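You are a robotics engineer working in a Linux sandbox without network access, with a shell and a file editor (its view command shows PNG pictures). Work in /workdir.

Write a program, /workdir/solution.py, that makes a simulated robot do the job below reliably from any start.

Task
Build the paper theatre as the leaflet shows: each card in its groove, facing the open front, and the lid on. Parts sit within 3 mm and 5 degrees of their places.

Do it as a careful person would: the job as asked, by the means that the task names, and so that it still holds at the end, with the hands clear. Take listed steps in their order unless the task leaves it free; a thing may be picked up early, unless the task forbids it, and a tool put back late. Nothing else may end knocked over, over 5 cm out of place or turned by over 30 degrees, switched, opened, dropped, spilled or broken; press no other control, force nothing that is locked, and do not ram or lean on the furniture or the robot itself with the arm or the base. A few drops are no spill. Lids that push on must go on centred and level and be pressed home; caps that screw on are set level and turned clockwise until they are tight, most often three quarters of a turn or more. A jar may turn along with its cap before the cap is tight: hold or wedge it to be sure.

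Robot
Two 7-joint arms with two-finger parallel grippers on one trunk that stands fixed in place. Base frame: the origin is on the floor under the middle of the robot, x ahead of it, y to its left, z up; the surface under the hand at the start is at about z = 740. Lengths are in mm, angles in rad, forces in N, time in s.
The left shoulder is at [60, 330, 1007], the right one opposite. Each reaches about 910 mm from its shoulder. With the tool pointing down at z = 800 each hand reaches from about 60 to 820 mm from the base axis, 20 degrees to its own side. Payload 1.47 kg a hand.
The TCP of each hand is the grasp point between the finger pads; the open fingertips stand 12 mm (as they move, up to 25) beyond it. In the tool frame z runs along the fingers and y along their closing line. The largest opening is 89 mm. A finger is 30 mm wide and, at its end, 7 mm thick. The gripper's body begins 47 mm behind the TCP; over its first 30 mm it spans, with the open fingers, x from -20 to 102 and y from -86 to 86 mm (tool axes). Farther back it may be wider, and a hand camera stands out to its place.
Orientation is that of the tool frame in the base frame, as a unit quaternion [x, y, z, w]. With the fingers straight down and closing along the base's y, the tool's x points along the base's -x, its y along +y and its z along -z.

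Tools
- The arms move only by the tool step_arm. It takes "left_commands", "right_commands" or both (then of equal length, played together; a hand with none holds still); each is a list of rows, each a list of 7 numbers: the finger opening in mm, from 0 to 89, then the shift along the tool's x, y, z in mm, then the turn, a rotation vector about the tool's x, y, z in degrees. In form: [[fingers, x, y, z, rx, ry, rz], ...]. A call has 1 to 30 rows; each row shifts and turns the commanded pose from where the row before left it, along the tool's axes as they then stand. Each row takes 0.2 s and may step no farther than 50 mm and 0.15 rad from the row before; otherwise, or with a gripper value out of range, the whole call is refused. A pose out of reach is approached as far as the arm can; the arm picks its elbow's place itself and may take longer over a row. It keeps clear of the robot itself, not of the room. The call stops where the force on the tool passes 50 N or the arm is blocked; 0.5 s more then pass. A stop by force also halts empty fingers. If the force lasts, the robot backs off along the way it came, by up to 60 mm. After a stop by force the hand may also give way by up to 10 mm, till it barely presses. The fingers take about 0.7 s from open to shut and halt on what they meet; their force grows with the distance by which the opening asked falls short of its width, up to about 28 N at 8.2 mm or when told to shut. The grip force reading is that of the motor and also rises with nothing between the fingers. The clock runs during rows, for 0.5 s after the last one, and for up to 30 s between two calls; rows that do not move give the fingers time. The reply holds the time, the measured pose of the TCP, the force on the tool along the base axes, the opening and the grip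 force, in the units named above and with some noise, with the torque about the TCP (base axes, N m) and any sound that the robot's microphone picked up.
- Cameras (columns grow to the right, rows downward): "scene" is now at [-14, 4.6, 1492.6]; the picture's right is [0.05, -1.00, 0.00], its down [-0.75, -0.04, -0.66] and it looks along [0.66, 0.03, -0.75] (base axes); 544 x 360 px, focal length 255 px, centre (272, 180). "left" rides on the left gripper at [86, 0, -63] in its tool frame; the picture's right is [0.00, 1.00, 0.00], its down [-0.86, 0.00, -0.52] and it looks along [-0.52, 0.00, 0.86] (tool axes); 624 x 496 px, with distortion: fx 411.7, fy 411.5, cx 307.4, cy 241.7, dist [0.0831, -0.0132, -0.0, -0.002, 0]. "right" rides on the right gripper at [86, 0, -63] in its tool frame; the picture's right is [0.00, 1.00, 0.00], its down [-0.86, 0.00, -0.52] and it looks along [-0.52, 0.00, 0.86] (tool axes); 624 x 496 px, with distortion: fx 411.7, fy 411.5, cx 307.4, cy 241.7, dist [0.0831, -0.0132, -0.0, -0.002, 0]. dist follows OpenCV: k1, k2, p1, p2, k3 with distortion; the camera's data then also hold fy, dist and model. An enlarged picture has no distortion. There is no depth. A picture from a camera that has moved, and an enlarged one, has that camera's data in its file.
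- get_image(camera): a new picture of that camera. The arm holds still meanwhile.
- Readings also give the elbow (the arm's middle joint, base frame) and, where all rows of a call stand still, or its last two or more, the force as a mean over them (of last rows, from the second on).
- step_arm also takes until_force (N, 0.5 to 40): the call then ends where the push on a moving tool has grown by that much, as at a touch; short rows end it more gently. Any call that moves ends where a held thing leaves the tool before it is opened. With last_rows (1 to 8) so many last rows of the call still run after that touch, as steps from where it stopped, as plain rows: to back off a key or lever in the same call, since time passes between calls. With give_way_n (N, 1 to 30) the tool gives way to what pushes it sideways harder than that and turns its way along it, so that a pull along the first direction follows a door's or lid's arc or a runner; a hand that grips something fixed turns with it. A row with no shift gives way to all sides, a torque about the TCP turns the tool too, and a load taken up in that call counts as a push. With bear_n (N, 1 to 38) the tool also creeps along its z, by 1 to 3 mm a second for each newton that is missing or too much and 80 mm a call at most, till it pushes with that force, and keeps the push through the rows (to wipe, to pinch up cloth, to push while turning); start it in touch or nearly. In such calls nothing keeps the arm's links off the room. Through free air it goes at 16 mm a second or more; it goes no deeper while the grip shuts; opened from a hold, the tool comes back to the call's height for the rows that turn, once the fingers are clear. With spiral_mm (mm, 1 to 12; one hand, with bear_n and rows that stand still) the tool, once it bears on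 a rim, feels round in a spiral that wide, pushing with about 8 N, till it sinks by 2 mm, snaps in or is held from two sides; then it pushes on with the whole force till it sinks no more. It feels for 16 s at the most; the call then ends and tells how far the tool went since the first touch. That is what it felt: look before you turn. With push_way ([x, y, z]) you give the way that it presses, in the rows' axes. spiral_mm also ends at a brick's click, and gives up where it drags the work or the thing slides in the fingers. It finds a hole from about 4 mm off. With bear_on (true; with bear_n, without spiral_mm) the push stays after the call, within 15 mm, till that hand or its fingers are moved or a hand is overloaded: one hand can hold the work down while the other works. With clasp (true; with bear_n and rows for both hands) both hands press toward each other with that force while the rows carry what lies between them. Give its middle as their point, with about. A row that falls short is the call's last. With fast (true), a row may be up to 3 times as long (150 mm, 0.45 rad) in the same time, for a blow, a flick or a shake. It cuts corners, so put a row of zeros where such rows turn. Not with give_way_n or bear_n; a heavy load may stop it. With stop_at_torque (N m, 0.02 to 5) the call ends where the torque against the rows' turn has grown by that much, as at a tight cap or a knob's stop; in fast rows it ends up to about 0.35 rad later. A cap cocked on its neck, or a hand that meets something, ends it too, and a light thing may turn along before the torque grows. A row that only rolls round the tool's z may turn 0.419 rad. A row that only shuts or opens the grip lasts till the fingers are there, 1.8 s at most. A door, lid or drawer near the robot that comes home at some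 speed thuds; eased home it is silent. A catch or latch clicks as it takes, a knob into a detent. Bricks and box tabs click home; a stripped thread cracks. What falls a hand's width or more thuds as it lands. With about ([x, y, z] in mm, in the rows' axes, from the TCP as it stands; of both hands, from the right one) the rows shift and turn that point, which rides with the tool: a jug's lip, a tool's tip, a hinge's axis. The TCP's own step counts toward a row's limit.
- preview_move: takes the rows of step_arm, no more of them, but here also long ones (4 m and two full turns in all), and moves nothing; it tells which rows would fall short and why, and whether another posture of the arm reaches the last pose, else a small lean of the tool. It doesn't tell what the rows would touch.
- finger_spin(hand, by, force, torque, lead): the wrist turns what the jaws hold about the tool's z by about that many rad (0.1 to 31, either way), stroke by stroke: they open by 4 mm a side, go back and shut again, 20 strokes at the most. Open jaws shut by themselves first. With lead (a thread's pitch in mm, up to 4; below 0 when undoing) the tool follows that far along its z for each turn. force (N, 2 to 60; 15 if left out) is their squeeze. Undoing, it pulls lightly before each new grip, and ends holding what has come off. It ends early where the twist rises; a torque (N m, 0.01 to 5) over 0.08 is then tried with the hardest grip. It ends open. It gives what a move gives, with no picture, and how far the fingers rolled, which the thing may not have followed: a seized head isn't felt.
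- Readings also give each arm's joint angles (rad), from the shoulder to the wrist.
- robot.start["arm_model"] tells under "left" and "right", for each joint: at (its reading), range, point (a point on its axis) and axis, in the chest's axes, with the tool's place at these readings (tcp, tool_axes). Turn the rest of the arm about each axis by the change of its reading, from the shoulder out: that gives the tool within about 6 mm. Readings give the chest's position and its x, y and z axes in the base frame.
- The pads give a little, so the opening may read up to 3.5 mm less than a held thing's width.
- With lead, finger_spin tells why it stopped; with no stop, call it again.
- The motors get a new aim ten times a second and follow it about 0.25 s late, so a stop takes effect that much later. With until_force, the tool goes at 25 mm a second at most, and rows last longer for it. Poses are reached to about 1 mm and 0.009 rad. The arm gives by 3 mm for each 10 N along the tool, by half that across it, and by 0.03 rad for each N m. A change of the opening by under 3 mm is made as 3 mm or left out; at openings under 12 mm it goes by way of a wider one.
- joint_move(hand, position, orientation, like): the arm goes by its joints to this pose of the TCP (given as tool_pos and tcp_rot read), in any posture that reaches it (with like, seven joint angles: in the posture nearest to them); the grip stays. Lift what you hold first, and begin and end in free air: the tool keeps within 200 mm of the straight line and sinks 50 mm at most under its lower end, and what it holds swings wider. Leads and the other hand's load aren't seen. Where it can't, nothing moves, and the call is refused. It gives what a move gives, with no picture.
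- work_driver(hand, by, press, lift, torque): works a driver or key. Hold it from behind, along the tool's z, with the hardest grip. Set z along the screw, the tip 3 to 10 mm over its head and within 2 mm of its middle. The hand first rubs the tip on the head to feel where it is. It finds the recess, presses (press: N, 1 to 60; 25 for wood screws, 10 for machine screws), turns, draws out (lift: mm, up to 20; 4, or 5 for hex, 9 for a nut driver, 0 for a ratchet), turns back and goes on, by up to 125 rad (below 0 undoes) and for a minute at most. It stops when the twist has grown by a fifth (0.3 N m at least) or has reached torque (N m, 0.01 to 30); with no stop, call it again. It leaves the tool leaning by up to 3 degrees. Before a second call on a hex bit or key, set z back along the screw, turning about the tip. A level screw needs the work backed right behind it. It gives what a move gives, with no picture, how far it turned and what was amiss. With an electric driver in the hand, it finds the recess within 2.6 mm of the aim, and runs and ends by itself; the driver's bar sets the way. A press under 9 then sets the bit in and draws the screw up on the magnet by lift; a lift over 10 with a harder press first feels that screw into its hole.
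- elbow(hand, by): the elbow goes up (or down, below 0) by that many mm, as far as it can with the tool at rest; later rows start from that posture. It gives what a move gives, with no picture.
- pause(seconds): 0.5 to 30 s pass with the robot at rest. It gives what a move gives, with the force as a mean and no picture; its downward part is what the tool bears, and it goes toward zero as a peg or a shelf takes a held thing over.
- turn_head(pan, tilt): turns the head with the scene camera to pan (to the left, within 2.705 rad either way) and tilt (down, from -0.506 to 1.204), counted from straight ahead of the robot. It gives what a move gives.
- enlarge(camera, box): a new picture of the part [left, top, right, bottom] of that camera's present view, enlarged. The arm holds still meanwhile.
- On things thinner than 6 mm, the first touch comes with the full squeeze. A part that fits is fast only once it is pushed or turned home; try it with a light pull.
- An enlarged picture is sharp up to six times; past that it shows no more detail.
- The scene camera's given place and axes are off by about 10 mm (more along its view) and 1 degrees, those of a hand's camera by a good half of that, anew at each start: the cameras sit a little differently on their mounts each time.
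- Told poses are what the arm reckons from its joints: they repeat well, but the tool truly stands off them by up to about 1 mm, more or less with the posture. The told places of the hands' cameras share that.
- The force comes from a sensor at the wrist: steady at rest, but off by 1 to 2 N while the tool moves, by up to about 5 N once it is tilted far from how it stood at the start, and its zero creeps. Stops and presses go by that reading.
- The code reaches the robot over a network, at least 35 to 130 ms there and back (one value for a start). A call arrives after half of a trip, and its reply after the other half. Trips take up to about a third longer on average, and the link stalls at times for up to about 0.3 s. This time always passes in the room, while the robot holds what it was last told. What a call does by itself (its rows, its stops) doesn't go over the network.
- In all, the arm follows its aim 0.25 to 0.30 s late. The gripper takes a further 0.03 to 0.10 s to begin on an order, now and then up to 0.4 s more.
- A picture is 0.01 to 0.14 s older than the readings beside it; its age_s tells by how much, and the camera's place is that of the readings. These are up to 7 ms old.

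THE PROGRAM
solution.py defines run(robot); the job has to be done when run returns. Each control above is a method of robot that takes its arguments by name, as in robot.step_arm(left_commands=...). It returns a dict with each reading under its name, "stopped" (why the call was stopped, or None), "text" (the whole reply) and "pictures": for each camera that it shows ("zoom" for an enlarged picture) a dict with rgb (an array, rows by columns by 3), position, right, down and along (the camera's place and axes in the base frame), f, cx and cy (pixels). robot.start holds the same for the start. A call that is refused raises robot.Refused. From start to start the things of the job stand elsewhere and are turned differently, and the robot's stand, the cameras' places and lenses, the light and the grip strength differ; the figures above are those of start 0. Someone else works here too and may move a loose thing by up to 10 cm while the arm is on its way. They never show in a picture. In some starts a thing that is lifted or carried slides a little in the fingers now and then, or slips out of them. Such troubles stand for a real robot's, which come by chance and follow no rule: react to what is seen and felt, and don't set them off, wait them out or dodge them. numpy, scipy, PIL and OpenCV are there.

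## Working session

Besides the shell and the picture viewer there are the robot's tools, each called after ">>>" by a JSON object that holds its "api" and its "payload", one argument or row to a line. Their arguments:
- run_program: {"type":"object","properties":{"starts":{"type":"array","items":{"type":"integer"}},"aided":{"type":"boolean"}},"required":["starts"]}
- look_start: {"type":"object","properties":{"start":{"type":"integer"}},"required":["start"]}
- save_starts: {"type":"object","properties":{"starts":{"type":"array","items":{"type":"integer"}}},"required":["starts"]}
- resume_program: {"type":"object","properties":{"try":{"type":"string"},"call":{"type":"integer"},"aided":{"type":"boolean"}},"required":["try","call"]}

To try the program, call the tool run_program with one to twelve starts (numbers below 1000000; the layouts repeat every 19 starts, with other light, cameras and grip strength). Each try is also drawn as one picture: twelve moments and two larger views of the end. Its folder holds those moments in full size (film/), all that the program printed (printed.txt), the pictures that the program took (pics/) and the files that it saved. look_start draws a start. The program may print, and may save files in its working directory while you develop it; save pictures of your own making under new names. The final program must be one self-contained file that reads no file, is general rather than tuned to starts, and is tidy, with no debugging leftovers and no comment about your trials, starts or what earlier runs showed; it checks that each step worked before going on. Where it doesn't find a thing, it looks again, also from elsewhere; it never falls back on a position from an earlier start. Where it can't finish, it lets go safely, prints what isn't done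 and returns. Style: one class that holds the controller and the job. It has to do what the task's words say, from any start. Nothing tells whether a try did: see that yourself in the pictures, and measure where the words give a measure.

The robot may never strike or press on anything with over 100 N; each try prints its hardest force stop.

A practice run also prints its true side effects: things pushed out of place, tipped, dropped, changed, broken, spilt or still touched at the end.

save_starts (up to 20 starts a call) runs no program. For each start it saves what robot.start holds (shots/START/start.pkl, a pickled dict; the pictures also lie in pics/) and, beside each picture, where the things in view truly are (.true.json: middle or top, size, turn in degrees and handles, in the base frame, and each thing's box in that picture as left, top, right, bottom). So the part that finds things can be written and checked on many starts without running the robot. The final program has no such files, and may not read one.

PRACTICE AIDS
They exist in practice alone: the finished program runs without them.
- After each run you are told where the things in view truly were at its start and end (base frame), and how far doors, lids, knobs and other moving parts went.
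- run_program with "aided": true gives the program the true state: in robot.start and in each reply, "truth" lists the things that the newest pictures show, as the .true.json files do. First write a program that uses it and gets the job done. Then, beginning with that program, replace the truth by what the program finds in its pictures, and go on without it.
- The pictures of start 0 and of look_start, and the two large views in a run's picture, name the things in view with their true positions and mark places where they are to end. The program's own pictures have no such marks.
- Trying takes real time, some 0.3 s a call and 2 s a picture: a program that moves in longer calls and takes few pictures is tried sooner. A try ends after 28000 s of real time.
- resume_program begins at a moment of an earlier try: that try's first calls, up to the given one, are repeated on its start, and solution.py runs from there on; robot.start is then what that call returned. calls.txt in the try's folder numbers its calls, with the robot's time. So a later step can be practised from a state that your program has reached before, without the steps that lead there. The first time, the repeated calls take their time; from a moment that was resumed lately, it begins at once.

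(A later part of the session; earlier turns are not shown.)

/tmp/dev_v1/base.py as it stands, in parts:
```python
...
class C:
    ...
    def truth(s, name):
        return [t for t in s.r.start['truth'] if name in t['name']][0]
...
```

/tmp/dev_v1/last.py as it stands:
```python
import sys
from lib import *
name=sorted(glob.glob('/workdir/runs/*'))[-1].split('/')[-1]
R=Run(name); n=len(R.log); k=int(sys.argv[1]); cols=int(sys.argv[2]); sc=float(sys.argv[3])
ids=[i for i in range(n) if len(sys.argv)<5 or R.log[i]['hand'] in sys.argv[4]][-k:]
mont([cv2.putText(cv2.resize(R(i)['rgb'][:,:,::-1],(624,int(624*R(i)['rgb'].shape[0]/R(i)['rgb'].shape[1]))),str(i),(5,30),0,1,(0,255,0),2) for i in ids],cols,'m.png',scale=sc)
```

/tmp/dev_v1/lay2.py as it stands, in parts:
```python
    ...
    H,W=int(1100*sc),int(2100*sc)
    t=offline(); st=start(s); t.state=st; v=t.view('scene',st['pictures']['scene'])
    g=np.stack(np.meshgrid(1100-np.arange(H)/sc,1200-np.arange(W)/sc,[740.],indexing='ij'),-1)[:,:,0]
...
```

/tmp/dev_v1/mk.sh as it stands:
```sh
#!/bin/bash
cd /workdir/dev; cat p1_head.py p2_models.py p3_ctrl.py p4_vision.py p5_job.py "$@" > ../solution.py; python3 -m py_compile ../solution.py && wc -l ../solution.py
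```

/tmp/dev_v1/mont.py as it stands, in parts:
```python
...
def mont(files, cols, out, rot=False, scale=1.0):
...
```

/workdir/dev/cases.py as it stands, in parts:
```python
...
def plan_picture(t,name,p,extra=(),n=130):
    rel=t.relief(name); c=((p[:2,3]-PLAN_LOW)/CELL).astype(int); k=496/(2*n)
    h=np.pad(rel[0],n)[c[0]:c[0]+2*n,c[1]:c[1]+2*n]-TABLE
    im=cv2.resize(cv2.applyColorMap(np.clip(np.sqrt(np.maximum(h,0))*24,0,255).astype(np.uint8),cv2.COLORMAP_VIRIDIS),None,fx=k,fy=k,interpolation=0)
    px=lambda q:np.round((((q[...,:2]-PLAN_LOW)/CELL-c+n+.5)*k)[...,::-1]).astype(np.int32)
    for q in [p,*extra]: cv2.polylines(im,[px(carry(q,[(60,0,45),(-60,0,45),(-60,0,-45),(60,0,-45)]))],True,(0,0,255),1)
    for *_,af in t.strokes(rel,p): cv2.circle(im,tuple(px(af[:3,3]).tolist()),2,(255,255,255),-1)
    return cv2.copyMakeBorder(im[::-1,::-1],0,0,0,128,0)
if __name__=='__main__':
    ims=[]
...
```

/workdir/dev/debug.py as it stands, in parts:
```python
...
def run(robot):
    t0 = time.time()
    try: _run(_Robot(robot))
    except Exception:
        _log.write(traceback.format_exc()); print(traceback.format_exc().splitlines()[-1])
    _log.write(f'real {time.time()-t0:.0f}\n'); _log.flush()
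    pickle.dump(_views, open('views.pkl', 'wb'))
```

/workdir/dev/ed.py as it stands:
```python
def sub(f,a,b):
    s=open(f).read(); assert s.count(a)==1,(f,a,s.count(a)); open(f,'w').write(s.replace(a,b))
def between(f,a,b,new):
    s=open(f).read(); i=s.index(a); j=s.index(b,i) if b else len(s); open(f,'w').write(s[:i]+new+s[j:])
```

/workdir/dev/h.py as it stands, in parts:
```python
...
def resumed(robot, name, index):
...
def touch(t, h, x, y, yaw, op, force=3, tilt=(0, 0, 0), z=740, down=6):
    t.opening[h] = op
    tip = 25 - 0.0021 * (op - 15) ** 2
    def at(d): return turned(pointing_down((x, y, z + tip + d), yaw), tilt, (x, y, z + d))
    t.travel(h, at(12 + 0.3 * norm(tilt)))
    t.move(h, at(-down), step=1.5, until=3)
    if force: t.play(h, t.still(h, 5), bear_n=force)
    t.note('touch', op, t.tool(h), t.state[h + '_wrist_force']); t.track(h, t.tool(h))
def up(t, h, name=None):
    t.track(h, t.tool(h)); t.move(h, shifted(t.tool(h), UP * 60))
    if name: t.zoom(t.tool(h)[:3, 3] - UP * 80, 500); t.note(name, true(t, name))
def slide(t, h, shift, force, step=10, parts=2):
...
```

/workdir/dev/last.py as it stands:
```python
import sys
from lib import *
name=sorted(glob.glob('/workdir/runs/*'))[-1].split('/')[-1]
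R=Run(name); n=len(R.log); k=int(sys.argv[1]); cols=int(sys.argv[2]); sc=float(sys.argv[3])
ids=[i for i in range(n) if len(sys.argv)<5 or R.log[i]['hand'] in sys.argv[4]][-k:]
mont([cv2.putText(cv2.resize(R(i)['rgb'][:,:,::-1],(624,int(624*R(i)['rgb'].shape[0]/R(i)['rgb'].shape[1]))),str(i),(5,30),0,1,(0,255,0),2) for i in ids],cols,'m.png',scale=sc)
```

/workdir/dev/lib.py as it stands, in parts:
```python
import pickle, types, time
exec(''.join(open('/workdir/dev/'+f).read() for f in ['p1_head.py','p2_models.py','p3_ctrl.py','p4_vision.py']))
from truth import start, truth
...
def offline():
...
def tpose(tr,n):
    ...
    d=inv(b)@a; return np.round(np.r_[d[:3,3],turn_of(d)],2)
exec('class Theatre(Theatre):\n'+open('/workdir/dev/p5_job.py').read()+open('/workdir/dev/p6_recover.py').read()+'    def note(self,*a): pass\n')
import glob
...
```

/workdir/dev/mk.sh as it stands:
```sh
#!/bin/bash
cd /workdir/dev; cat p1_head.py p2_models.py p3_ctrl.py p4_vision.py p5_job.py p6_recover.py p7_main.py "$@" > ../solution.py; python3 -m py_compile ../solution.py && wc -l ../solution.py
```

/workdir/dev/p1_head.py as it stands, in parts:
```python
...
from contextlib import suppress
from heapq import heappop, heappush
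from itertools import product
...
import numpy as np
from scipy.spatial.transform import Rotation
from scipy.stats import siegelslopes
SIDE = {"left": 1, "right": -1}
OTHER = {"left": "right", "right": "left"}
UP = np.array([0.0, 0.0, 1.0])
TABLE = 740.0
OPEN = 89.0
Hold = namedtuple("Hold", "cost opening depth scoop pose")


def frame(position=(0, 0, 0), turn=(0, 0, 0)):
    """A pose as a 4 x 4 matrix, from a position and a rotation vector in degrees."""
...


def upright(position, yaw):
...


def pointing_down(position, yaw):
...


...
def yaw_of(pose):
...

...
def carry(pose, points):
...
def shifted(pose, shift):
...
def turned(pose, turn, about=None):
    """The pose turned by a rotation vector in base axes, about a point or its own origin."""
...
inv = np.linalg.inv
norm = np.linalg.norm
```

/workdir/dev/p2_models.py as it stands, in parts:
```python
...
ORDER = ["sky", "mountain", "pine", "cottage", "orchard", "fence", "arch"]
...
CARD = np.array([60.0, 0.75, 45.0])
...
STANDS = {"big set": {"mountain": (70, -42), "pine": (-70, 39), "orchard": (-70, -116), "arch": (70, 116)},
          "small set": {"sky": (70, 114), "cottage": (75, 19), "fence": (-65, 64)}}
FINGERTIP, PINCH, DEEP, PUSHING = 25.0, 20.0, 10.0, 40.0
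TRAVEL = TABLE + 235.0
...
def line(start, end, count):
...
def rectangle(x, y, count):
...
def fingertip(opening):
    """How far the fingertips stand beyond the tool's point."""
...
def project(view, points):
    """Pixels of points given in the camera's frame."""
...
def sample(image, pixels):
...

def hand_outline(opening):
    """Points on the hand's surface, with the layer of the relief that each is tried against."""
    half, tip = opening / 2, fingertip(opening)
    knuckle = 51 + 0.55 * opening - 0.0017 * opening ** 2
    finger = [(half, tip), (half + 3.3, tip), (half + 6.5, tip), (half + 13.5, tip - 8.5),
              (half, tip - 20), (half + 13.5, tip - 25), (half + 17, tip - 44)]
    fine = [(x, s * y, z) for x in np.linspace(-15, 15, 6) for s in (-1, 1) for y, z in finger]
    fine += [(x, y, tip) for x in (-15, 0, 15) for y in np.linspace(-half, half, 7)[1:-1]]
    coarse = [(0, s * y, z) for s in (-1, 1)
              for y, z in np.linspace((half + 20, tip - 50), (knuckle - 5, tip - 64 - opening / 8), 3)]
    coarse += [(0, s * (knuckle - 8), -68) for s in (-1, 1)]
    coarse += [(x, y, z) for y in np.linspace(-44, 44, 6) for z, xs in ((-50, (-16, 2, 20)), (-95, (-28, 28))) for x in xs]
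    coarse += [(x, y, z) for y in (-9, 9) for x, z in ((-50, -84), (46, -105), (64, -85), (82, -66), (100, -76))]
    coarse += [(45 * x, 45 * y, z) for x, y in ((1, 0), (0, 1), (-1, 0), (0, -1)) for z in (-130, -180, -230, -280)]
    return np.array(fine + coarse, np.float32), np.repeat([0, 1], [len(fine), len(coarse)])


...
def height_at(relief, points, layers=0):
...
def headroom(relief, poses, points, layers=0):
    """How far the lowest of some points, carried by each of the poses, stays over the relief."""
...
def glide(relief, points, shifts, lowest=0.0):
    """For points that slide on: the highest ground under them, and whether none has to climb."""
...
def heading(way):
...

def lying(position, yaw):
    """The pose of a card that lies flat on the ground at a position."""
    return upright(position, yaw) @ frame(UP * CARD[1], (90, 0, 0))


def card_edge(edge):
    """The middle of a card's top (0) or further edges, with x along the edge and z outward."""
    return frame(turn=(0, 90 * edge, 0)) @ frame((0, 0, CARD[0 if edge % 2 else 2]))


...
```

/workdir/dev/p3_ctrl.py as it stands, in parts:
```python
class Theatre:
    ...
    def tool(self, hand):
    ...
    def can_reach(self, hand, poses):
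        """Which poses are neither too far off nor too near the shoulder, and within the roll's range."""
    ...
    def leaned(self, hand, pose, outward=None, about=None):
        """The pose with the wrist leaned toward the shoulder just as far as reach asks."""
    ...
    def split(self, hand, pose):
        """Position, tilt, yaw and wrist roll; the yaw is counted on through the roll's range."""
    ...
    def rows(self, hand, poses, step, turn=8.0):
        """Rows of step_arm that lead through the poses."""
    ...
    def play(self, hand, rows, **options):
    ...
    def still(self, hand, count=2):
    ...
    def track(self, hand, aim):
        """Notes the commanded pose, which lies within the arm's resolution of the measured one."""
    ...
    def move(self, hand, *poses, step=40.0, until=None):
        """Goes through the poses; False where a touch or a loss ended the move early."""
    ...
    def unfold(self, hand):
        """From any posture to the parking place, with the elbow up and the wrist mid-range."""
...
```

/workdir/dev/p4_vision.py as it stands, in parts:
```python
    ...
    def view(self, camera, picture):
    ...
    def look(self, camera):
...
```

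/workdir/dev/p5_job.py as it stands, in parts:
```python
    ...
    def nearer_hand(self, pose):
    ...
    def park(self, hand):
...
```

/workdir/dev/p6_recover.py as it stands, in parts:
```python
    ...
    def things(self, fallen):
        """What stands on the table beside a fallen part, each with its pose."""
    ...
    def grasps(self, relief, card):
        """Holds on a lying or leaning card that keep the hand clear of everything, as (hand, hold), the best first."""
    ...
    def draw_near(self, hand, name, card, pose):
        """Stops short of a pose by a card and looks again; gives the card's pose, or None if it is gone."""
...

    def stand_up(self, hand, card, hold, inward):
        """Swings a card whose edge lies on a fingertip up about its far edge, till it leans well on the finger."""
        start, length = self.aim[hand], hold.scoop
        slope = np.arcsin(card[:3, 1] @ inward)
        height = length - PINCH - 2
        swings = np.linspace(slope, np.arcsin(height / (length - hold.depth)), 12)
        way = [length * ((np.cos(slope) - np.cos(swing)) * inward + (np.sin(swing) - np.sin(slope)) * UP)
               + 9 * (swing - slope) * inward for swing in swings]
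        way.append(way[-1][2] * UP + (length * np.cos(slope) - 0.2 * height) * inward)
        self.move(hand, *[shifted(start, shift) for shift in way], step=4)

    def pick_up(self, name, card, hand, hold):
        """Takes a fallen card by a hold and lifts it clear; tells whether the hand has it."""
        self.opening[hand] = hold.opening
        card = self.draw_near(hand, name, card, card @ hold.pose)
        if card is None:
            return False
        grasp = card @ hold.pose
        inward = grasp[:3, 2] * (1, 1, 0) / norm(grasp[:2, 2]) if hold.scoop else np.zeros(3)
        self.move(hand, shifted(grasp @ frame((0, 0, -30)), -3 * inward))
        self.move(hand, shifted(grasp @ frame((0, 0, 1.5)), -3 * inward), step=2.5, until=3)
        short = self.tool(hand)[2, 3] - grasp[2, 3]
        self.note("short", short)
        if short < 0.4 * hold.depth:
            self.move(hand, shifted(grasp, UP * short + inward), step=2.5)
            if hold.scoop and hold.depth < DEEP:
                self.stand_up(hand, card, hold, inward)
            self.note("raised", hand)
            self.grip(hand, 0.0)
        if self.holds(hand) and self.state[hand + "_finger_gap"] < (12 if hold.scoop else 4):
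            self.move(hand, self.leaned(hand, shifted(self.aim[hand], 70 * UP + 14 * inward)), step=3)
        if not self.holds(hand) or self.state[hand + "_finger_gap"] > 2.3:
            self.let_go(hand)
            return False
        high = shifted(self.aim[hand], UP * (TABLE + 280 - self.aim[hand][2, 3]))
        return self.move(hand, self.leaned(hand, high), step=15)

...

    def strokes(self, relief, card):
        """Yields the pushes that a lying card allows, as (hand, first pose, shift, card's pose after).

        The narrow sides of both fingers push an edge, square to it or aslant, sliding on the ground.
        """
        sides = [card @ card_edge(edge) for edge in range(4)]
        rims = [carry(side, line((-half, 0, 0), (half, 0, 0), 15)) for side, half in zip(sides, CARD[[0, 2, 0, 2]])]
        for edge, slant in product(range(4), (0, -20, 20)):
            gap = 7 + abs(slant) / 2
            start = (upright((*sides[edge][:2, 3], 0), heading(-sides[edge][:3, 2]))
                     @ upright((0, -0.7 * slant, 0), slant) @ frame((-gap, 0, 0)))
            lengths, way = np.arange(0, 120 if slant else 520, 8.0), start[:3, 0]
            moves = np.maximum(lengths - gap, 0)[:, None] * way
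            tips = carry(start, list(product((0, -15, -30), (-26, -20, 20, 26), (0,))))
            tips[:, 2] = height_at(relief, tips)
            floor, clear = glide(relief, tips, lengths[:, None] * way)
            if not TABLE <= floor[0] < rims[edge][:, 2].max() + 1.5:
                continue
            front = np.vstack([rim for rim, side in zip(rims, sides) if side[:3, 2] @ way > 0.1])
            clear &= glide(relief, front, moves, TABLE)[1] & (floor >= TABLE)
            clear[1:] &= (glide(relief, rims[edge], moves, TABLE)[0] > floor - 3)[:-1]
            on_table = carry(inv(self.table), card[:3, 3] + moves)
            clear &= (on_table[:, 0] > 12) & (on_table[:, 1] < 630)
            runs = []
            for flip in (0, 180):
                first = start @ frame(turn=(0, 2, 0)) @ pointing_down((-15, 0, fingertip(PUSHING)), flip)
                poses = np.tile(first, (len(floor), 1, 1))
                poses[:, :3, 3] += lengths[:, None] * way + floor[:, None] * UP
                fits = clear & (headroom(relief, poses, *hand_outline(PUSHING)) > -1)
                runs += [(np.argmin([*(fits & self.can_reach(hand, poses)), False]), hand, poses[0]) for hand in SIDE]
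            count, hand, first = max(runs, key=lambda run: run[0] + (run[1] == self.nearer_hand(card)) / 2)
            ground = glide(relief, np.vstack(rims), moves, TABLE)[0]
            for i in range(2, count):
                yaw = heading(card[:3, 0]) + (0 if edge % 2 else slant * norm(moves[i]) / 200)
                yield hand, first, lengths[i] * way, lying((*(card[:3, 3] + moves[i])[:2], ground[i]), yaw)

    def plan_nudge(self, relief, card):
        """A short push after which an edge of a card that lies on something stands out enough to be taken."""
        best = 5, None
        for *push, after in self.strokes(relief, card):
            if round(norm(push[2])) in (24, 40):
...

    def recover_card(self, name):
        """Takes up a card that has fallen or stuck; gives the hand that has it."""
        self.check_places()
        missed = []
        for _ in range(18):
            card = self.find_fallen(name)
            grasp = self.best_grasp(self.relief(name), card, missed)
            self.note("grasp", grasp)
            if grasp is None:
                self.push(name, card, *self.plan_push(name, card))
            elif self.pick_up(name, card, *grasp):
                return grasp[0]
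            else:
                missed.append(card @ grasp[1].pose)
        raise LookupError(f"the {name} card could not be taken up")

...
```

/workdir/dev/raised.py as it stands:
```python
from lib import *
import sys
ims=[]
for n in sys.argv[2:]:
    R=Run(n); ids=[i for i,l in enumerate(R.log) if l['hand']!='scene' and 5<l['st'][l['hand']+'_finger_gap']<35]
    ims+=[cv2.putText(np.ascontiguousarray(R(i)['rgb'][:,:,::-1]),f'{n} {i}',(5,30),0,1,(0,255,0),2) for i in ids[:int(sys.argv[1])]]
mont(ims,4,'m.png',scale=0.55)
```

```bash
cd /workdir/dev; cat > rs.sh <<'E'
#!/bin/bash
for r in "$@"; do for d in /workdir/runs/${r}*; do echo "== $(basename $d)"; grep -E "grasp|short|raised|grip|STOP|find_fallen|pick_up|plan_push|touched|HAS|Error" $d/log.txt | sed -E 's/^[0-9.]+ //; s/stopped in row ([0-9]+).* F (\[.*\]) T.*/row \1 \2/; s/(\.[0-9])[0-9]/\1/g' | cut -c1-${W:-130}; done; done
E
chmod +x rs.sh; ./rs.sh 041 042; python3 raised.py 4 041 042
```

```text
== 041_start144
#12 find_fallen mountain -> <495.9 224.6 746.5 71.2 -66.4 -66.6>
#13 grasp right o18 d3 b90.0 <0.0 21.2 55.2 -0.0 167.4 -65.9>
   STOP #18 step_arm: row 15 [-0.2, 0.5, -0.1] [0.2, 0.6, 1.4]
#19 short 0.9
#23 raised [[mountain card [534.0 228.0 789.0] 17]]
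#24 grip right 0.0 -> 1.5
#26 pick_up -> True
#30 HAS <2.7 0.0 53.6 -0.2 -179.2 -0.0>
== 042_start141
#14 find_fallen mountain -> <514.3 282.6 753.3 61.4 63.9 75.0>
#15 grasp left o18 d10 b120.0 <-66.5 15.9 45.0 105.3 -36.2 105.3>
   STOP #19 step_arm: row 2 [1.2, -1.2, 0.0] [-0.6, 0.2, 0.2]
#20 short 19.3
#21 pick_up -> False
#27 find_fallen mountain -> <514.4 282.6 753.2 77.1 -74.4 -63.1>
#27 grasp None
    hand = t.recover_card(name); t.note('HAS', t.read_faces(hand, name))
    self.push(name, card, *self.plan_push(name, card))
  File "solution.py", line 1459, in plan_push
    raise LookupError(f"no way was found to get at the {name} card")
LookupError: no way was found to get at the mountain card
```

```bash
cd /workdir/dev; python3 - <<'E'
from ed import *
sub('p1_head.py','from scipy.spatial.transform','from scipy.spatial import ConvexHull\nfrom scipy.spatial.transform')
sub('p1_head.py','Hold = namedtuple("Hold", "cost opening depth scoop pose")\n','Hold = namedtuple("Hold", "cost opening depth scoop pose")\nStroke = namedtuple("Stroke", "hand opening first shift")\n')
between('p2_models.py','def lying(','def card_edge','''def settled(relief, place, yaw):
    """The pose in which a card comes to rest when it is laid flat over a place."""
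    points = carry(upright(place, yaw), np.mgrid[-60:61:10, -45:46:10, :1].reshape(3, -1).T)
    points[:, 2] = height_at(relief, points)
    planes = ConvexHull([*points, (*place[:2], -100)]).equations
    planes = planes[planes[:, 2] > 0.01]
    heights = -(planes[:, :2] @ place[:2] + planes[:, 3]) / planes[:, 2]
    flat = upright((*place[:2], heights.min() + CARD[1]), yaw) @ frame(turn=(90, 0, 0))
    return turned(flat, np.degrees(np.cross(UP, planes[heights.argmin(), :3])))


''')
between('p6_recover.py','    def stand_up','    def pick_up','''    def stand_up(self, hand, card, hold, inward):
        """Swings a card whose edge lies on a fingertip up about its far edge, and slides the finger down behind it."""
        start, length = self.aim[hand], hold.scoop
        slope, height = np.arcsin(card[:3, 1] @ inward), length - PINCH - 2
        shifts = [length * ((np.cos(slope) - np.cos(swing)) * inward + (np.sin(swing) - np.sin(slope)) * UP)
                  + 9 * (swing - slope) * inward
                  for swing in np.linspace(slope, np.arcsin(height / (length - hold.depth)), 12)]
        last = shifted(start, shifts[-1][2] * UP + (length * np.cos(slope) - 0.25 * height) * inward)
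        tip = carry(last, (0, -np.sign(last[2, 1]) * hold.opening / 2, FINGERTIP))
        steep = turned(last, np.cross(UP, inward) * (70 + np.degrees(np.arcsin(start[2, 2]))), tip)
        self.move(hand, *[shifted(start, shift) for shift in shifts], last, self.leaned(hand, steep, about=tip), step=4)

''')
sub('p6_recover.py','''        self.move(hand, shifted(grasp @ frame((0, 0, 1.5)), -3 * inward), step=2.5, until=3)
        short = self.tool(hand)[2, 3] - grasp[2, 3]
''','''        for _ in range(2):
            self.move(hand, shifted(grasp @ frame((0, 0, 1.5)), -3 * inward), step=2.5, until=3)
            short = self.tool(hand)[2, 3] - grasp[2, 3]
            if short < 0.4 * hold.depth:
                break
''')
between('p6_recover.py','    def strokes','    def recover_card','''    def strokes(self, relief, card):
        """Yields the pushes that a lying card allows, each with the card's place and yaw after it.

        The narrow sides of the fingers push an edge, square to it or aslant, sliding on the ground.
        """
        sides = [card @ card_edge(edge) for edge in range(4)]
        rims = [carry(side, line((-half, 0, 0), (half, 0, 0), 15)) for side, half in zip(sides, CARD[[0, 2, 0, 2]])]
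        for edge, slant in product(range(4), (0, -20, 20)):
            gap = 7 + abs(slant) / 2
            start = upright((*sides[edge][:2, 3], 0), heading(-sides[edge][:3, 2]) + slant)
            lengths, way = np.arange(0, 120 if slant else 520, 8.0), start[:3, 0]
            moves = np.maximum(lengths - gap, 0)[:, None] * way
            front = np.vstack([rim for rim, side in zip(rims, sides) if side[:3, 2] @ way > 0.1])
            on_table = carry(inv(self.table), card[:3, 3] + moves)
            free = glide(relief, front, moves, TABLE)[1] & (on_table[:, 0] > 12) & (on_table[:, 1] < 630)
            ground = np.r_[rims[edge][:, 2].max() + 1.5, glide(relief, rims[edge], moves, TABLE)[0][:-1] + 3]
            runs = [(0, 0, None)]
            for opening, aside, longest in PUSHERS[:1] if slant else PUSHERS:
                wanted = np.argmin([*(free & (lengths <= longest)), False])
                if wanted > max(runs)[0]:
                    behind = start @ frame((-gap, aside - 0.7 * slant, 0))
                    runs += [(count, -len(runs) - rank, stroke) for rank, (count, stroke)
                             in enumerate(self.slides(relief, behind, opening, lengths[:wanted], ground[:wanted]))]
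            for i in range(2, max(runs)[0]):
                stroke = max((run for run in runs if run[0] > i), key=lambda run: run[1])[2]
                yaw = heading(card[:3, 0]) + (0 if edge % 2 else slant * norm(moves[i]) / 200)
                yield stroke._replace(shift=lengths[i] * way), card[:3, 3] + moves[i], yaw

    def slides(self, relief, start, opening, lengths, ceiling):
        """Yields for each hand and roll through how many lengths the fingertips slide from a start, under a ceiling."""
        half, shifts = opening / 2, lengths[:, None] * start[:3, 0]
        tips = carry(start, list(product((0, -15, -30), (-half - 6, -half, half, half + 6), (0,))))
        tips[:, 2] = height_at(relief, tips)
        floor, clear = glide(relief, tips, shifts)
        clear &= (floor >= TABLE) & (floor < ceiling)
        for flip in (0, 180) if clear[0] else ():
            first = start @ frame(turn=(0, 2, 0)) @ pointing_down((-15, 0, fingertip(opening)), flip)
            poses = np.tile(first, (len(floor), 1, 1))
            poses[:, :3, 3] += shifts + floor[:, None] * UP
            fits = clear & (headroom(relief, poses, *hand_outline(opening)) > -1)
            for hand in (self.nearer_hand(start), OTHER[self.nearer_hand(start)]):
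                yield np.argmin([*(fits & self.can_reach(hand, poses)), False]), Stroke(hand, opening, poses[0], None)

    def plan_push(self, name, card):
        """The first of a few pushes after which an edge stands out over a board's or the table's rim, or None."""
        relief, rim = self.relief(name), rectangle(CARD[0], CARD[2], 9)[:, [0, 2, 1]]
        queue, seen, best = [(0.0, 0, 0, None, None, None)], set(), (0, None)
        while queue and len(seen) < 12000 and best[0] < 12:
            _, _, pushes, place, yaw, first = heappop(queue)
            pose = settled(relief, place, yaw) if pushes else card
            points = carry(pose, rim)
            if pushes and (points[:, 2] - height_at(relief, points) > 5).sum() > 2:
                best = max(best, (len(self.grasps(relief, pose)), first), key=lambda result: result[0])
            for stroke, place, yaw in self.strokes(relief, pose):
                x, y, _ = carry(inv(self.table), place)
                key = (x // 10, y // 10, yaw // 6)
                if key not in seen:
                    seen.add(key)
                    rest = np.hypot(x, np.abs(self.edge_places - y).min()) / 150
                    cost = pushes + norm(stroke.shift) / 1000 + (rest if height_at(relief, place) <= TABLE else 0)
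                    heappush(queue, (cost, len(seen), pushes + 1, place, yaw, first or stroke))
        return best[1]

    def push(self, name, card, stroke):
        """Sets the fingertips down behind a card and slides them over the ground."""
        hand, self.opening[stroke.hand], first, shift = stroke
        seen = self.draw_near(hand, name, card, first)
        if seen is None or norm((seen - card)[:2, 3]) > 4:
            return
        self.move(hand, shifted(first, UP * 6))
        touched = not self.move(hand, shifted(first, UP * -5), step=1.5, until=3)
        self.note("touched", touched, self.tool(hand)[:3, 3] - first[:3, 3])
        if touched and abs(self.tool(hand)[2, 3] - first[2, 3]) < 3:
            self.play(hand, self.still(hand, 4), bear_n=6)
            self.track(hand, self.tool(hand))
            last = shifted(first, shift + UP * (self.aim[hand][2, 3] - first[2, 3]))
            self.play(hand, self.rows(hand, [last], 8) + self.still(hand), bear_n=6)
            self.track(hand, self.tool(hand))
            self.last_seen = card[:3, 3] + shift
        self.move(hand, *[shifted(self.aim[hand], UP * up - 3 * shift / norm(shift)) for up in (3, 30)])

''')
sub('p2_models.py','FINGERTIP, PINCH, DEEP, PUSHING = 25.0, 20.0, 10.0, 40.0','''FINGERTIP, PINCH, DEEP = 25.0, 20.0, 10.0
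PUSHERS = [(40, 0, 520), (40, 12, 120), (40, -12, 120), (16, 0, 120), (16, 7, 60), (16, -7, 60)]''')
sub('p2_models.py','def hand_outline(','@cache\ndef hand_outline(')
sub('p1_head.py','from heapq','from functools import cache\nfrom heapq')
E
cat > t23.py <<'E'
from cases import *
def world(layout,name):
    t=offline(); tr=truth(layout); t.place={'case':upright((450,30,TABLE),-90)}
    for b,names in STANDS.items():
        n=[n for n in names if n in tr][0]; t.place[b]=upright((*tr[n]['centre'][:2],TABLE),tr[n]['yaw'])@frame((-names[n][0],-names[n][1],0))
    t.place['lid']=tpose(tr,'lid') if 'lid' in tr else t.place['small set']@frame((-70,-80,18))
    y=(t.place['big set'][1,3]+t.place['small set'][1,3])/2; x=min(450,(t.place['big set'][0,3]+t.place['small set'][0,3])/2-150); t.place['case']=upright((x,y-30,TABLE),-90)
    t.waiting=ORDER[ORDER.index(name):]; t.table=upright((205,0,TABLE),0); t.edge_places=np.array([575])
    return t
def state(seed):
    rng=np.random.default_rng(seed); layout=int(rng.integers(19)); name=ORDER[seed%7]; t=world(layout,name); rel=t.relief(name)
    home=dict(t.things(None))[name]
    for _ in range(50):
        p=settled(rel,carry(home,(rng.normal()*12,rng.choice([-1,1])*rng.uniform(25,75),0)),yaw_of(home)+rng.normal()*10)
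        if p[2,3]<770 and p[2,1]>0.95: return t,name,rel,p,layout
def job(seed):
    s=state(seed)
    if s is None: return seed,'skip',0
    t,name,rel,p,layout=s; t0=time.time(); out=f'{seed:3} L{layout:2} {name:8} {p[0,3]:4.0f} {p[1,3]:4.0f} z{p[2,3]-740:3.0f} t{np.degrees(np.arccos(p[2,1])):3.0f}:'
    for n in range(10):
        if t.grasps(rel,p): return seed,out+f' OK {time.time()-t0:.0f}s',n
        s=t.plan_push(name,p)
        if s is None: break
        p=[settled(rel,pl,yw) for q,pl,yw in t.strokes(rel,p) if np.allclose(q.first,s.first) and np.allclose(q.shift,s.shift)][0]; out+=f' {s.hand[0]}{s.opening}({p[0,3]:.0f},{p[1,3]:.0f})'
    return seed,out+f' NONE {time.time()-t0:.0f}s',-1
if __name__=='__main__':
    with mp.Pool(2) as P: res=P.map(job,range(int(sys.argv[1])),1)
    for _,o,n in res:
        if n<0 or n>2: print(o)
    print({k:sum(n==k for _,o,n in res if o!='skip') for k in range(-1,8)})
E
time timeout 560 python3 t23.py 84
```

```text
  7 L17 sky       683 -254 z 16 t 11: NONE 0s
 10 L14 cottage   760 -357 z 16 t  9: NONE 0s
 14 L 2 sky       783 -165 z 12 t 14: NONE 0s
 21 L 5 sky       799 -270 z 16 t 11: NONE 0s
 28 L12 sky       771 -189 z  5 t  5: NONE 0s
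 45 L17 cottage   676 -256 z 14 t 10: NONE 0s
 49 L 0 sky       777 -345 z 10 t 11: NONE 0s
 56 L 6 sky       733 -283 z 14 t 16: NONE 0s
 57 L 1 mountain  643  286 z  7 t  0: NONE 0s
 71 L18 mountain  514  264 z  7 t  0: NONE 0s
 79 L 2 pine      742  559 z  7 t  0: NONE 0s
{-1: 11, 0: 61, 1: 8, 2: 4, 3: 0, 4: 0, 5: 0, 6: 0, 7: 0}
real	0m20.796s
user	0m39.112s
sys	0m0.902s
```

```bash
cd /workdir/dev; cat lay2.py | head -30; python3 - <<'E'
from lib import *
ims=[]
for L in range(19):
    s=start(L); t=offline(); t.state=s; v=t.view('scene',s['pictures']['scene']); tr=truth(L)
    g=np.stack(np.meshgrid(np.arange(1200,400,-3.),np.arange(750,-750,-3.),[740.],indexing='ij'),-1)[:,:,0]
    im=np.clip(sample(v['image'],project(v,carry(inv(v['told']),g))),0,255).astype(np.uint8)[:,:,::-1].copy()
    B=[]
    for b,names in STANDS.items():
        n=[n for n in names if n in tr][0]; B.append((upright((*tr[n]['centre'][:2],TABLE),tr[n]['yaw'])@frame((-names[n][0],-names[n][1],0)))[:3,3])
    B=np.array(B); px=lambda x,y:(int((750-y)/3),int((1200-x)/3))
    cv2.line(im,px(B[:,0].max()+210,B[0,1]),px(B[:,0].max()+210,B[1,1]-310),(0,0,255),1); cv2.line(im,px(400,B[1,1]-310),px(1200,B[1,1]-310),(0,0,255),1)
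    cv2.putText(im,str(L),(5,20),0,.7,(0,255,0),2); ims.append(im)
mont(ims,4,'m.png',scale=0.85)
E
```

```text
from lib import *
ims=[]
for s in range(19):
    tr=truth(s); sc=0.17
    H,W=int(1100*sc),int(2100*sc)
    t=offline(); st=start(s); t.state=st; v=t.view('scene',st['pictures']['scene'])
    g=np.stack(np.meshgrid(1100-np.arange(H)/sc,1200-np.arange(W)/sc,[740.],indexing='ij'),-1)[:,:,0]
    im=sample(v['image'],project(v,carry(inv(v['told']),g)))[:,:,::-1].astype(np.uint8).copy()
    for y in (700,800,900,-500,-600): cv2.line(im,(int((1200-y)*sc),0),(int((1200-y)*sc),H),(0,0,255),1)
    cv2.putText(im,str(s),(5,20),0,0.7,(0,255,0),2)
    ims.append(im)
    for b,names in (('boardL',['mountain','pine','orchard','arch']),('boardR',['sky','cottage','fence'])):
        if b in tr:
            B=upright(tr[b]['centre'],tr[b]['yaw']); print(s,b,tr[b]['centre'][:2],tr[b]['yaw'],[np.round(carry(inv(B),tr[n]['centre'])[:2]).tolist() for n in names if n in tr],end=' ')
    print()
mont(ims,4,'m.png')
```

View /workdir/dev/m.png

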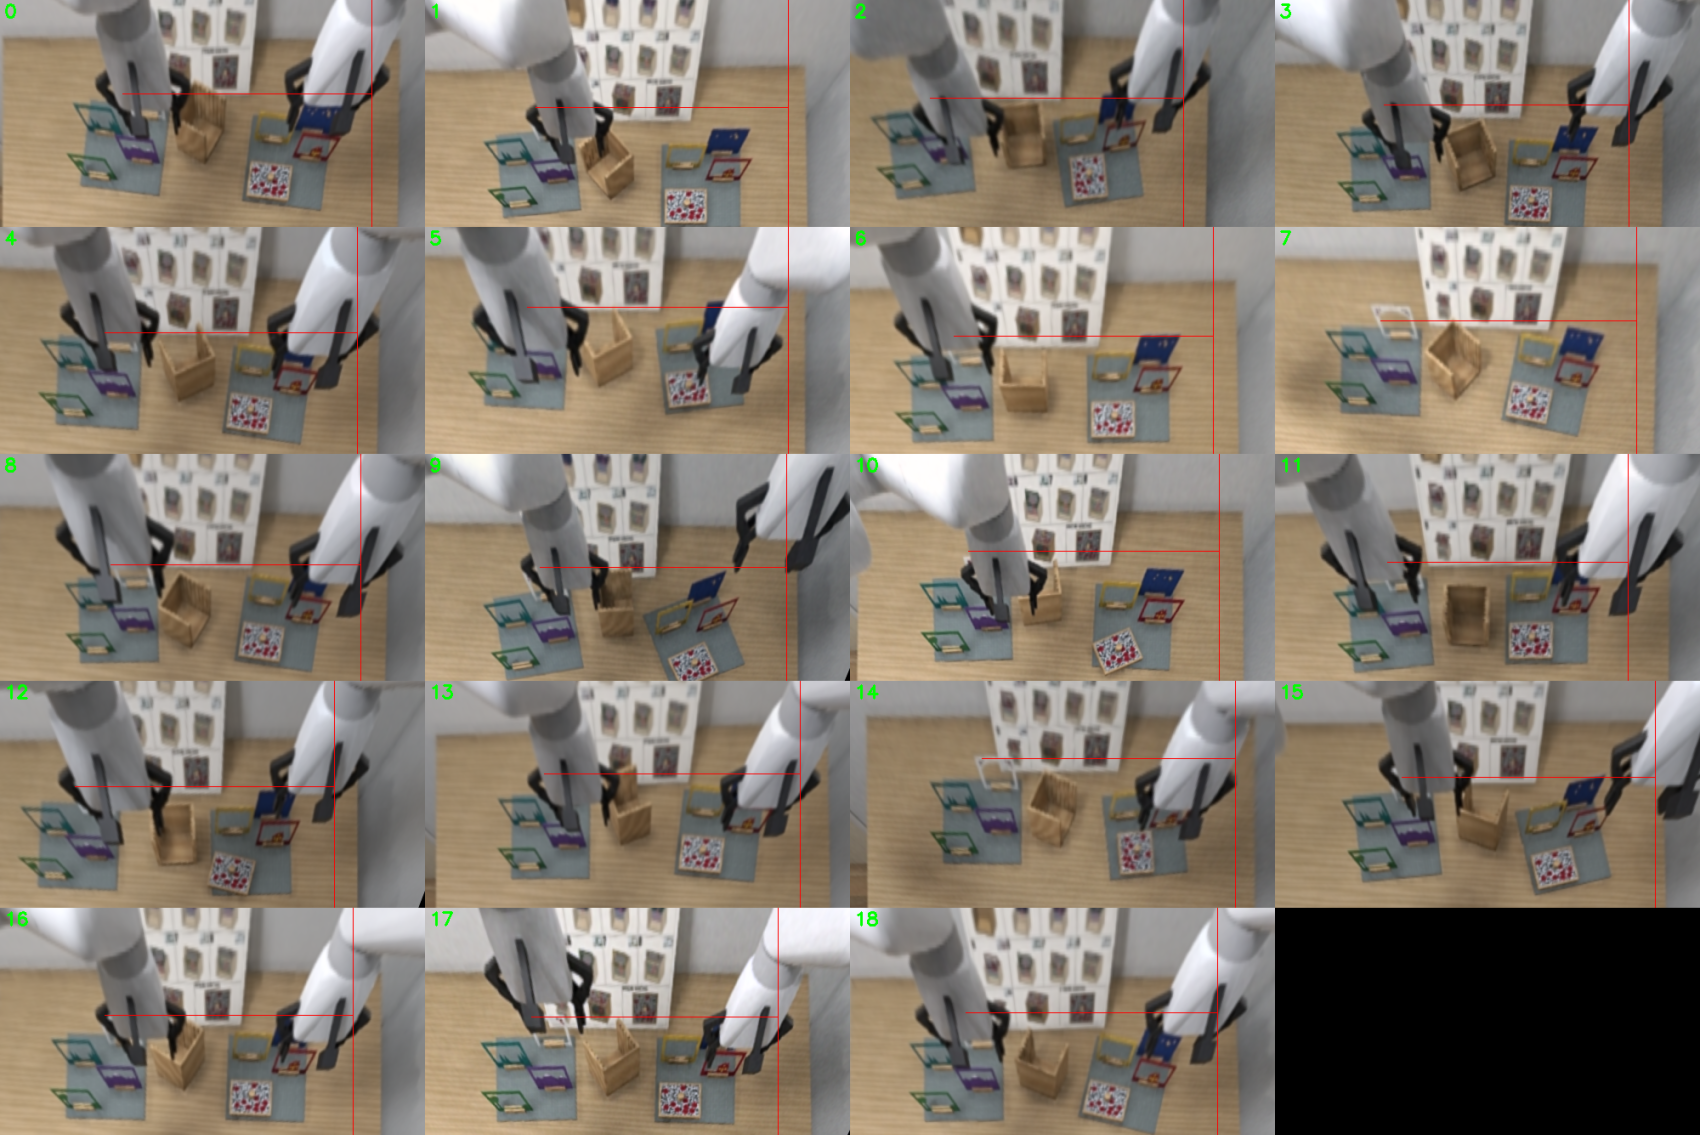

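```bash
cd /workdir/runs; f=$(grep -l "PRESS" */log.txt); echo $f; grep -v STOP $f | sed -E 's/^[0-9.]+ #[0-9]+//; s/(\.[0-9])[0-9]/\1/g; s/foot_top.*//' | cut -c1-110 | head -48
```

```text
019_start101/log.txt
 PRESS 1.5 5 [0 0 0]
 touch 0.0 <283.6 -436.0 766.1 179.8 0.0 0.0> [-0.3 -0.1 1.9]
   slid [282.5 -421.4 766.2] [-0.5 -0.5 0.2]
   slid [283.6 -406.5 765.9] [0.0 -1.3 2.7]
 {centre:[285.0 -410.0 741.0] yaw:-90.0 tilt:90 
 PRESS 10 5 [0 0 0]
 touch 0.0 <283.3 -424.9 765.5 179.8 0.0 0.0> [-2.5 1.1 9.1]
   slid [285.0 -411.0 765.8] [0.2 -3.4 7.8]
   slid [285.1 -396.0 765.6] [0.0 -4.3 8.3]
 {centre:[258.0 -440.0 741.0] yaw:-90.0 tilt:90 
 PRESS 4 1.5 [0 0 0]
 touch 0.0 <282.4 -454.1 766.1 -179.7 -0.1 0.1> [1.0 0.4 2.4]
   slid [282.9 -438.9 766.1] [0.2 -1.3 2.5]
   slid [282.1 -423.4 766.1] [-0.2 -1.4 3.4]
 {centre:[263.0 -423.0 741.0] yaw:-90.0 tilt:90 
 PRESS 4 5 [0 25 0]
 touch 0.0 <293.9 -438.7 769.7 175.7 0.1 -38.6> [0.2 0.4 4.7]
   slid [293.4 -423.4 769.8] [0.7 -1.8 3.4]
   slid [293.3 -408.4 769.9] [-0.2 -2.1 4.6]
 {centre:[264.0 -409.0 741.0] yaw:-90.0 tilt:90 
 PRESS 4 5 [25 0 0]
 touch 0.0 <283.1 -434.4 765.1 -154.8 -0.1 -0.0> [-0.7 -0.1 4.1]
   slid [282.9 -419.9 765.5] [-0.1 -0.3 0.1]
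   slid [283.2 -404.5 765.5] [0.3 -0.5 0.0]
 {centre:[266.0 -399.0 741.0] yaw:-90.0 tilt:90 
 PUSH narrow side
 touch 60.0 <311.6 280.9 761.0 180.0 0.3 0.0> [-1.2 0.1 2.8]
   slid [334.7 280.8 760.8] [-1.5 -0.4 2.1]
   slid [357.2 280.9 761.0] [-4.7 -0.3 5.4]
 {centre:[418.0 281.0 741.0] yaw:-89.0 tilt:90 
 PUSH outer face
 touch 0.0 <283.9 376.6 764.3 -179.7 -0.1 -0.1> [-0.6 -0.3 2.2]
   slid [282.9 400.3 764.2] [-0.1 0.3 -0.6]
   slid [283.7 424.3 764.3] [-0.1 -0.2 0.3]
 {centre:[282.0 491.0 741.0] yaw:-90.0 tilt:90 
 PUSH in window, no bear
 touch 0.0 <279.8 151.1 764.4 -179.8 0.3 0.1> [-0.1 0.0 -0.6]
   slid [281.1 190.1 765.5] [0.4 -2.0 4.4]
   slid [280.8 230.8 765.8] [-0.6 -2.0 5.9]
 {centre:[284.0 195.0 741.0] yaw:-90.0 tilt:90 
real 98
```

```bash
cd /workdir/dev; python3 - <<'E'
from ed import *
between('p6_recover.py','        boards = np.array([self.place[board]','        return relief_of','''        big, small = (self.place[board][:3, 3] for board in STANDS)
        back = max(big[0], small[0])
        walls = [((back + 190, small[1] + 20, 0), (1200, big[1], 1500)), ((back + 330, -900, 0), (1200, 900, 1500)),
                 ((0, -900, 0), (1200, small[1] - 320, 1500))]
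''')
E
cat > t24.py <<'E'
from t23 import *
ims=[]
for seed in map(int,sys.argv[2:]):
    t,name,rel,p,L=state(seed); im=plan_picture(t,name,p,n=int(sys.argv[1]))[:,:496].copy(); cv2.putText(im,f'{seed} {name} {p[0,3]:.0f} {p[1,3]:.0f}',(5,30),0,1,(255,255,255),2); ims.append(im)
mont(ims,5,'m.png',scale=0.6)
E
sed -i 's/for \*_,af in t.strokes(rel,p): cv2.circle(im,tuple(px(af\[:3,3\])/for _,af,_ in t.strokes(rel,p): cv2.circle(im,tuple(px(af)/' cases.py
timeout 560 python3 t23.py 140 | tee t23.out; python3 t24.py 130 $(grep NONE t23.out | awk '{print $1}' | head -15)
```

```text
  7 L17 sky       772 -266 z  5 t  5: NONE 0s
 10 L14 cottage   760 -357 z 16 t  9: NONE 0s
 28 L12 sky       771 -189 z  5 t  5: NONE 0s
 45 L17 cottage   676 -256 z 14 t 10: NONE 0s
 49 L 0 sky       777 -345 z 10 t 11: NONE 0s
 56 L 6 sky       779 -295 z  4 t  4: NONE 0s
 57 L 1 mountain  643  286 z  7 t  0: NONE 0s
 71 L18 mountain  514  264 z  7 t  0: NONE 0s
 79 L 2 pine      742  559 z  7 t  0: NONE 0s
 84 L12 sky       770 -184 z  5 t  5: NONE 0s
 91 L13 sky       713 -349 z 19 t  0: NONE 0s
 98 L 6 sky       734 -276 z 12 t 14: r16(737,-301) r16(739,-318) r16(742,-351) OK 1s
101 L 5 cottage   792 -261 z 15 t  9: NONE 0s
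105 L 5 sky       856 -288 z 12 t 14: NONE 0s
119 L 8 sky       763 -326 z  4 t  4: NONE 0s
121 L 5 pine      815  459 z  7 t  0: NONE 0s
126 L 5 sky       889 -269 z 10 t 11: NONE 0s
133 L 9 sky       656 -273 z 19 t  0: NONE 0s
135 L 9 pine      686  428 z  7 t  0: NONE 0s
{-1: 18, 0: 99, 1: 18, 2: 4, 3: 1, 4: 0, 5: 0, 6: 0, 7: 0}
```

View /workdir/dev/m.png

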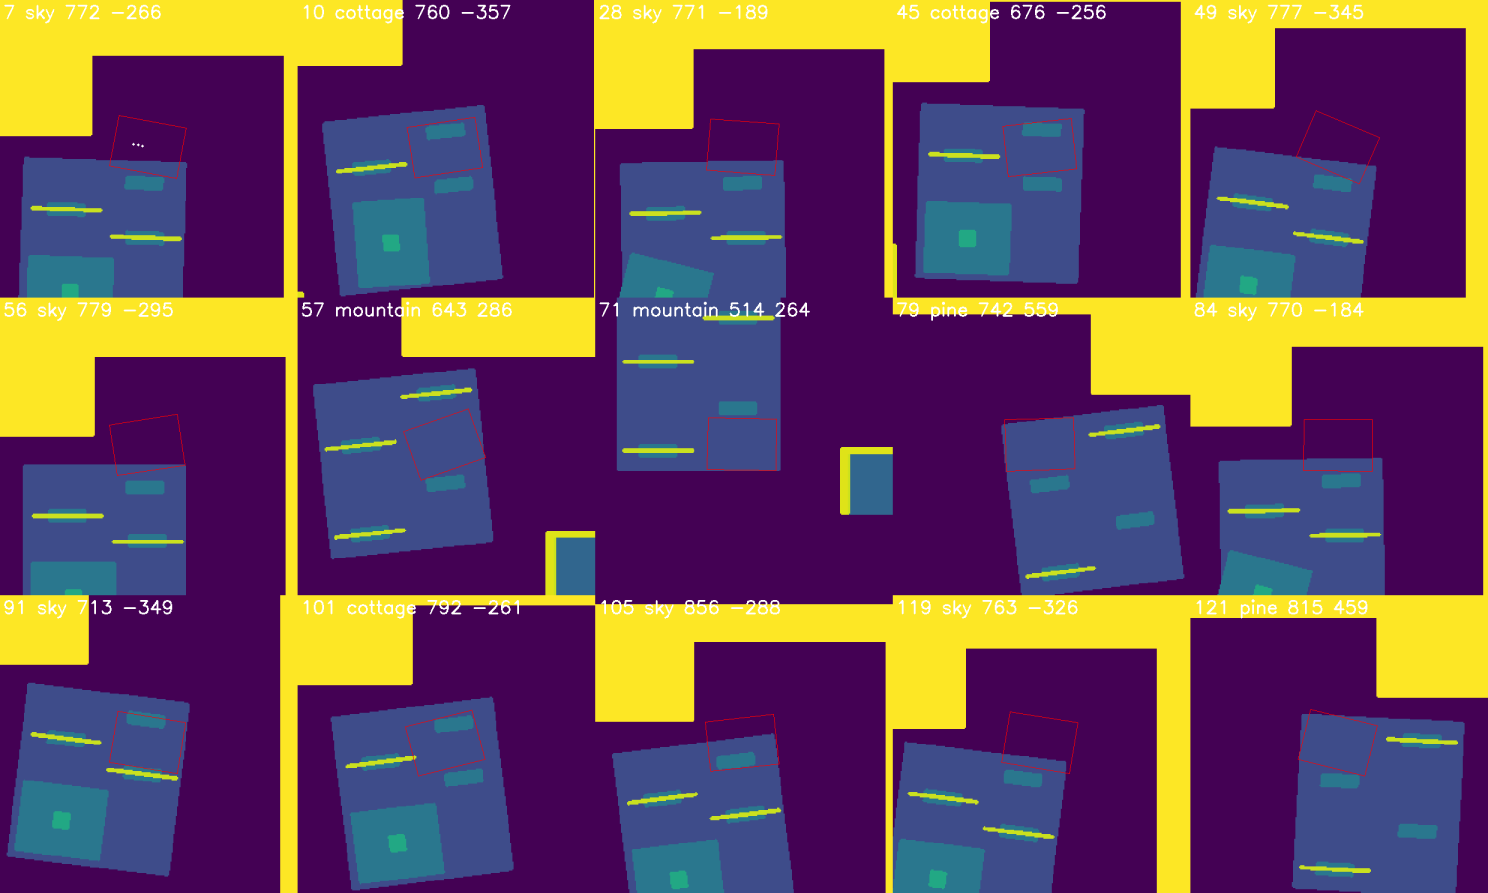

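```bash
cd /workdir/dev; cat > x16.py <<'E'

def _run(robot):
    t = resumed(robot, '014_start101', 22)
    for hh in SIDE: t.unfold(hh)
    t.look('scene')
    known = {}
    def upd():
        for th in t.state.get('truth') or []: known[th['name'].split()[0]] = th
    upd(); t.note({k: v['centre'][:2] for k, v in known.items()})
    def drag(h, name, at, way, length, force, step, op=0.0, lean=0, roll=0):
        c = np.array(known[name]['centre'][:2], float); y0 = known[name]['yaw']; d = np.array([np.cos(np.radians(way)), np.sin(np.radians(way)), 0])
        p = c + at * d[:2]
        touch(t, h, p[0], p[1], 180 + roll, op, force, (0, -lean, 0)); z = t.tool(h)[2, 3]
        slide(t, h, d * length, force, step, 1); up(t, h); t.look(h); upd()
        t.note('DRAG', name, at, way, length, 'F', force, 'step', step, 'op', op, 'lean', lean, 'z', z - 765, '->', np.array(known[name]['centre'][:2]) - c, known[name]['yaw'] - y0)
    known.setdefault('sky', dict(centre=[283, -421], yaw=-90))
    h = 'right'
    drag(h, 'sky', -20, 0, 60, 4, 6); drag(h, 'sky', -20, 90, 60, 8, 6); drag(h, 'sky', -20, 90, 60, 4, 15); drag(h, 'sky', -20, -90, 60, 8, 2.5)
    drag(h, 'sky', -20, -90, 60, 6, 6, 30.0); drag(h, 'sky', -20, 180, 60, 6, 6, 0.0, 15); drag(h, 'sky', -20, 90, 60, 15, 6)
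    t.park(h); h = 'left'
    drag(h, 'mountain', 0, 90, 60, 5, 6); drag(h, 'mountain', 0, 0, 60, 5, 6); drag(h, 'mountain', 0, 180, 60, 5, 6)
    drag(h, 'pine', 0, 180, 60, 5, 6); drag(h, 'orchard', 0, 0, 60, 5, 6); drag(h, 'orchard', 0, -90, 60, 5, 6)
E
./mk.sh debug.py h.py x16.py
```

```text
1747 ../solution.py
```

>>> {"api": "resume_program", "payload": {
  "try": "015_start101",
  "call": 157,
  "aided": true
}}

```text
start 101: the program ran to its end; ended at 468 s after 54 calls; force stops 0; side effects: none; picture: runs/043_start101/film.png
truly, at the start (base frame, mm): theatre case middle [608.0, 122.0, 791.0], turned 88.0 degrees; sky card middle [705.0, -291.0, 791.0], turned -90.0 degrees; mountain card middle [563.0, 312.0, 791.0], turned -90.0 degrees; pine card middle [642.0, 453.0, 791.0], turned -90.0 degrees; cottage card middle [610.0, -296.0, 791.0], turned -90.0 degrees; orchard card middle [487.0, 452.0, 791.0], turned -90.0 degrees; fence card middle [656.0, -156.0, 791.0], turned -90.0 degrees; arch card middle [721.0, 313.0, 791.0], turned -90.0 degrees; theatre lid middle [512.0, -166.0, 763.0], turned -90.0 degrees; paper theatre parts board middle [592.0, -221.0, 749.0], turned -90.0 degrees; paper theatre parts board middle [604.0, 382.0, 749.0], turned -90.0 degrees
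truly, at the end (base frame, mm): theatre case middle [450.0, 31.0, 791.0], turned -90.0 degrees; sky card middle [252.0, -437.0, 741.0], turned -92.0 degrees; mountain card middle [282.0, 451.0, 741.0], turned -90.0 degrees; pine card middle [378.0, 281.0, 741.0], turned -90.0 degrees; cottage card middle [377.0, -250.0, 741.0], turned -90.0 degrees; orchard card middle [281.0, 151.0, 741.0], turned -89.0 degrees; fence card middle [281.0, -100.0, 741.0], turned -90.0 degrees; arch card middle [647.0, 24.0, 741.0], turned -90.0 degrees; theatre lid middle [511.0, -166.0, 763.0], turned -90.0 degrees; paper theatre parts board middle [604.0, 382.0, 749.0], turned -90.0 degrees; paper theatre parts board middle [591.0, -221.0, 749.0], turned -90.0 degrees
RuntimeError: the right arm fell short of its aim
```

```bash
cd /workdir/dev; grep -E "DRAG|Error|limit|^[0-9.]+ #[0-9]+ \{" ../runs/043*/log.txt | cut -c1-200;  python3 last.py 8 4 0.5 left,right
```

```text
377.1 #6 {theatre:[511.00 -166.00] sky:[283.00 -421.00] mountain:[282.00 451.00] pine:[378.00 281.00] cottage:[377.00 -250.00] orchard:[281.00 151.00] fence:[281.00 -100.00] arch:[647.00 24.00] paper:
390.9 #13 DRAG sky -20 0 60 F 4 step 6 op 0.00 lean 0 z 0.70 -> [24.00 0.00] -1.00
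403.4 #20 DRAG sky -20 90 60 F 8 step 6 op 0.00 lean 0 z 0.80 -> [-25.00 -4.00] 0.00
414.7 #27 DRAG sky -20 90 60 F 4 step 15 op 0.00 lean 0 z 1.20 -> [5.00 39.00] -1.00
429.9 #34 DRAG sky -20 -90 60 F 8 step 2.50 op 0.00 lean 0 z 0.80 -> [1.00 -58.00] 0.00
442.3 #41 DRAG sky -20 -90 60 F 6 step 6 op 30.00 lean 0 z 1.70 -> [2.00 -43.00] -1.00
455.5 #48 DRAG sky -20 180 60 F 6 step 6 op 0.00 lean 15 z 3.70 -> [-42.00 -5.00] 1.00
    raise RuntimeError(f"the {hand} arm fell short of its aim")
RuntimeError: the right arm fell short of its aim
```

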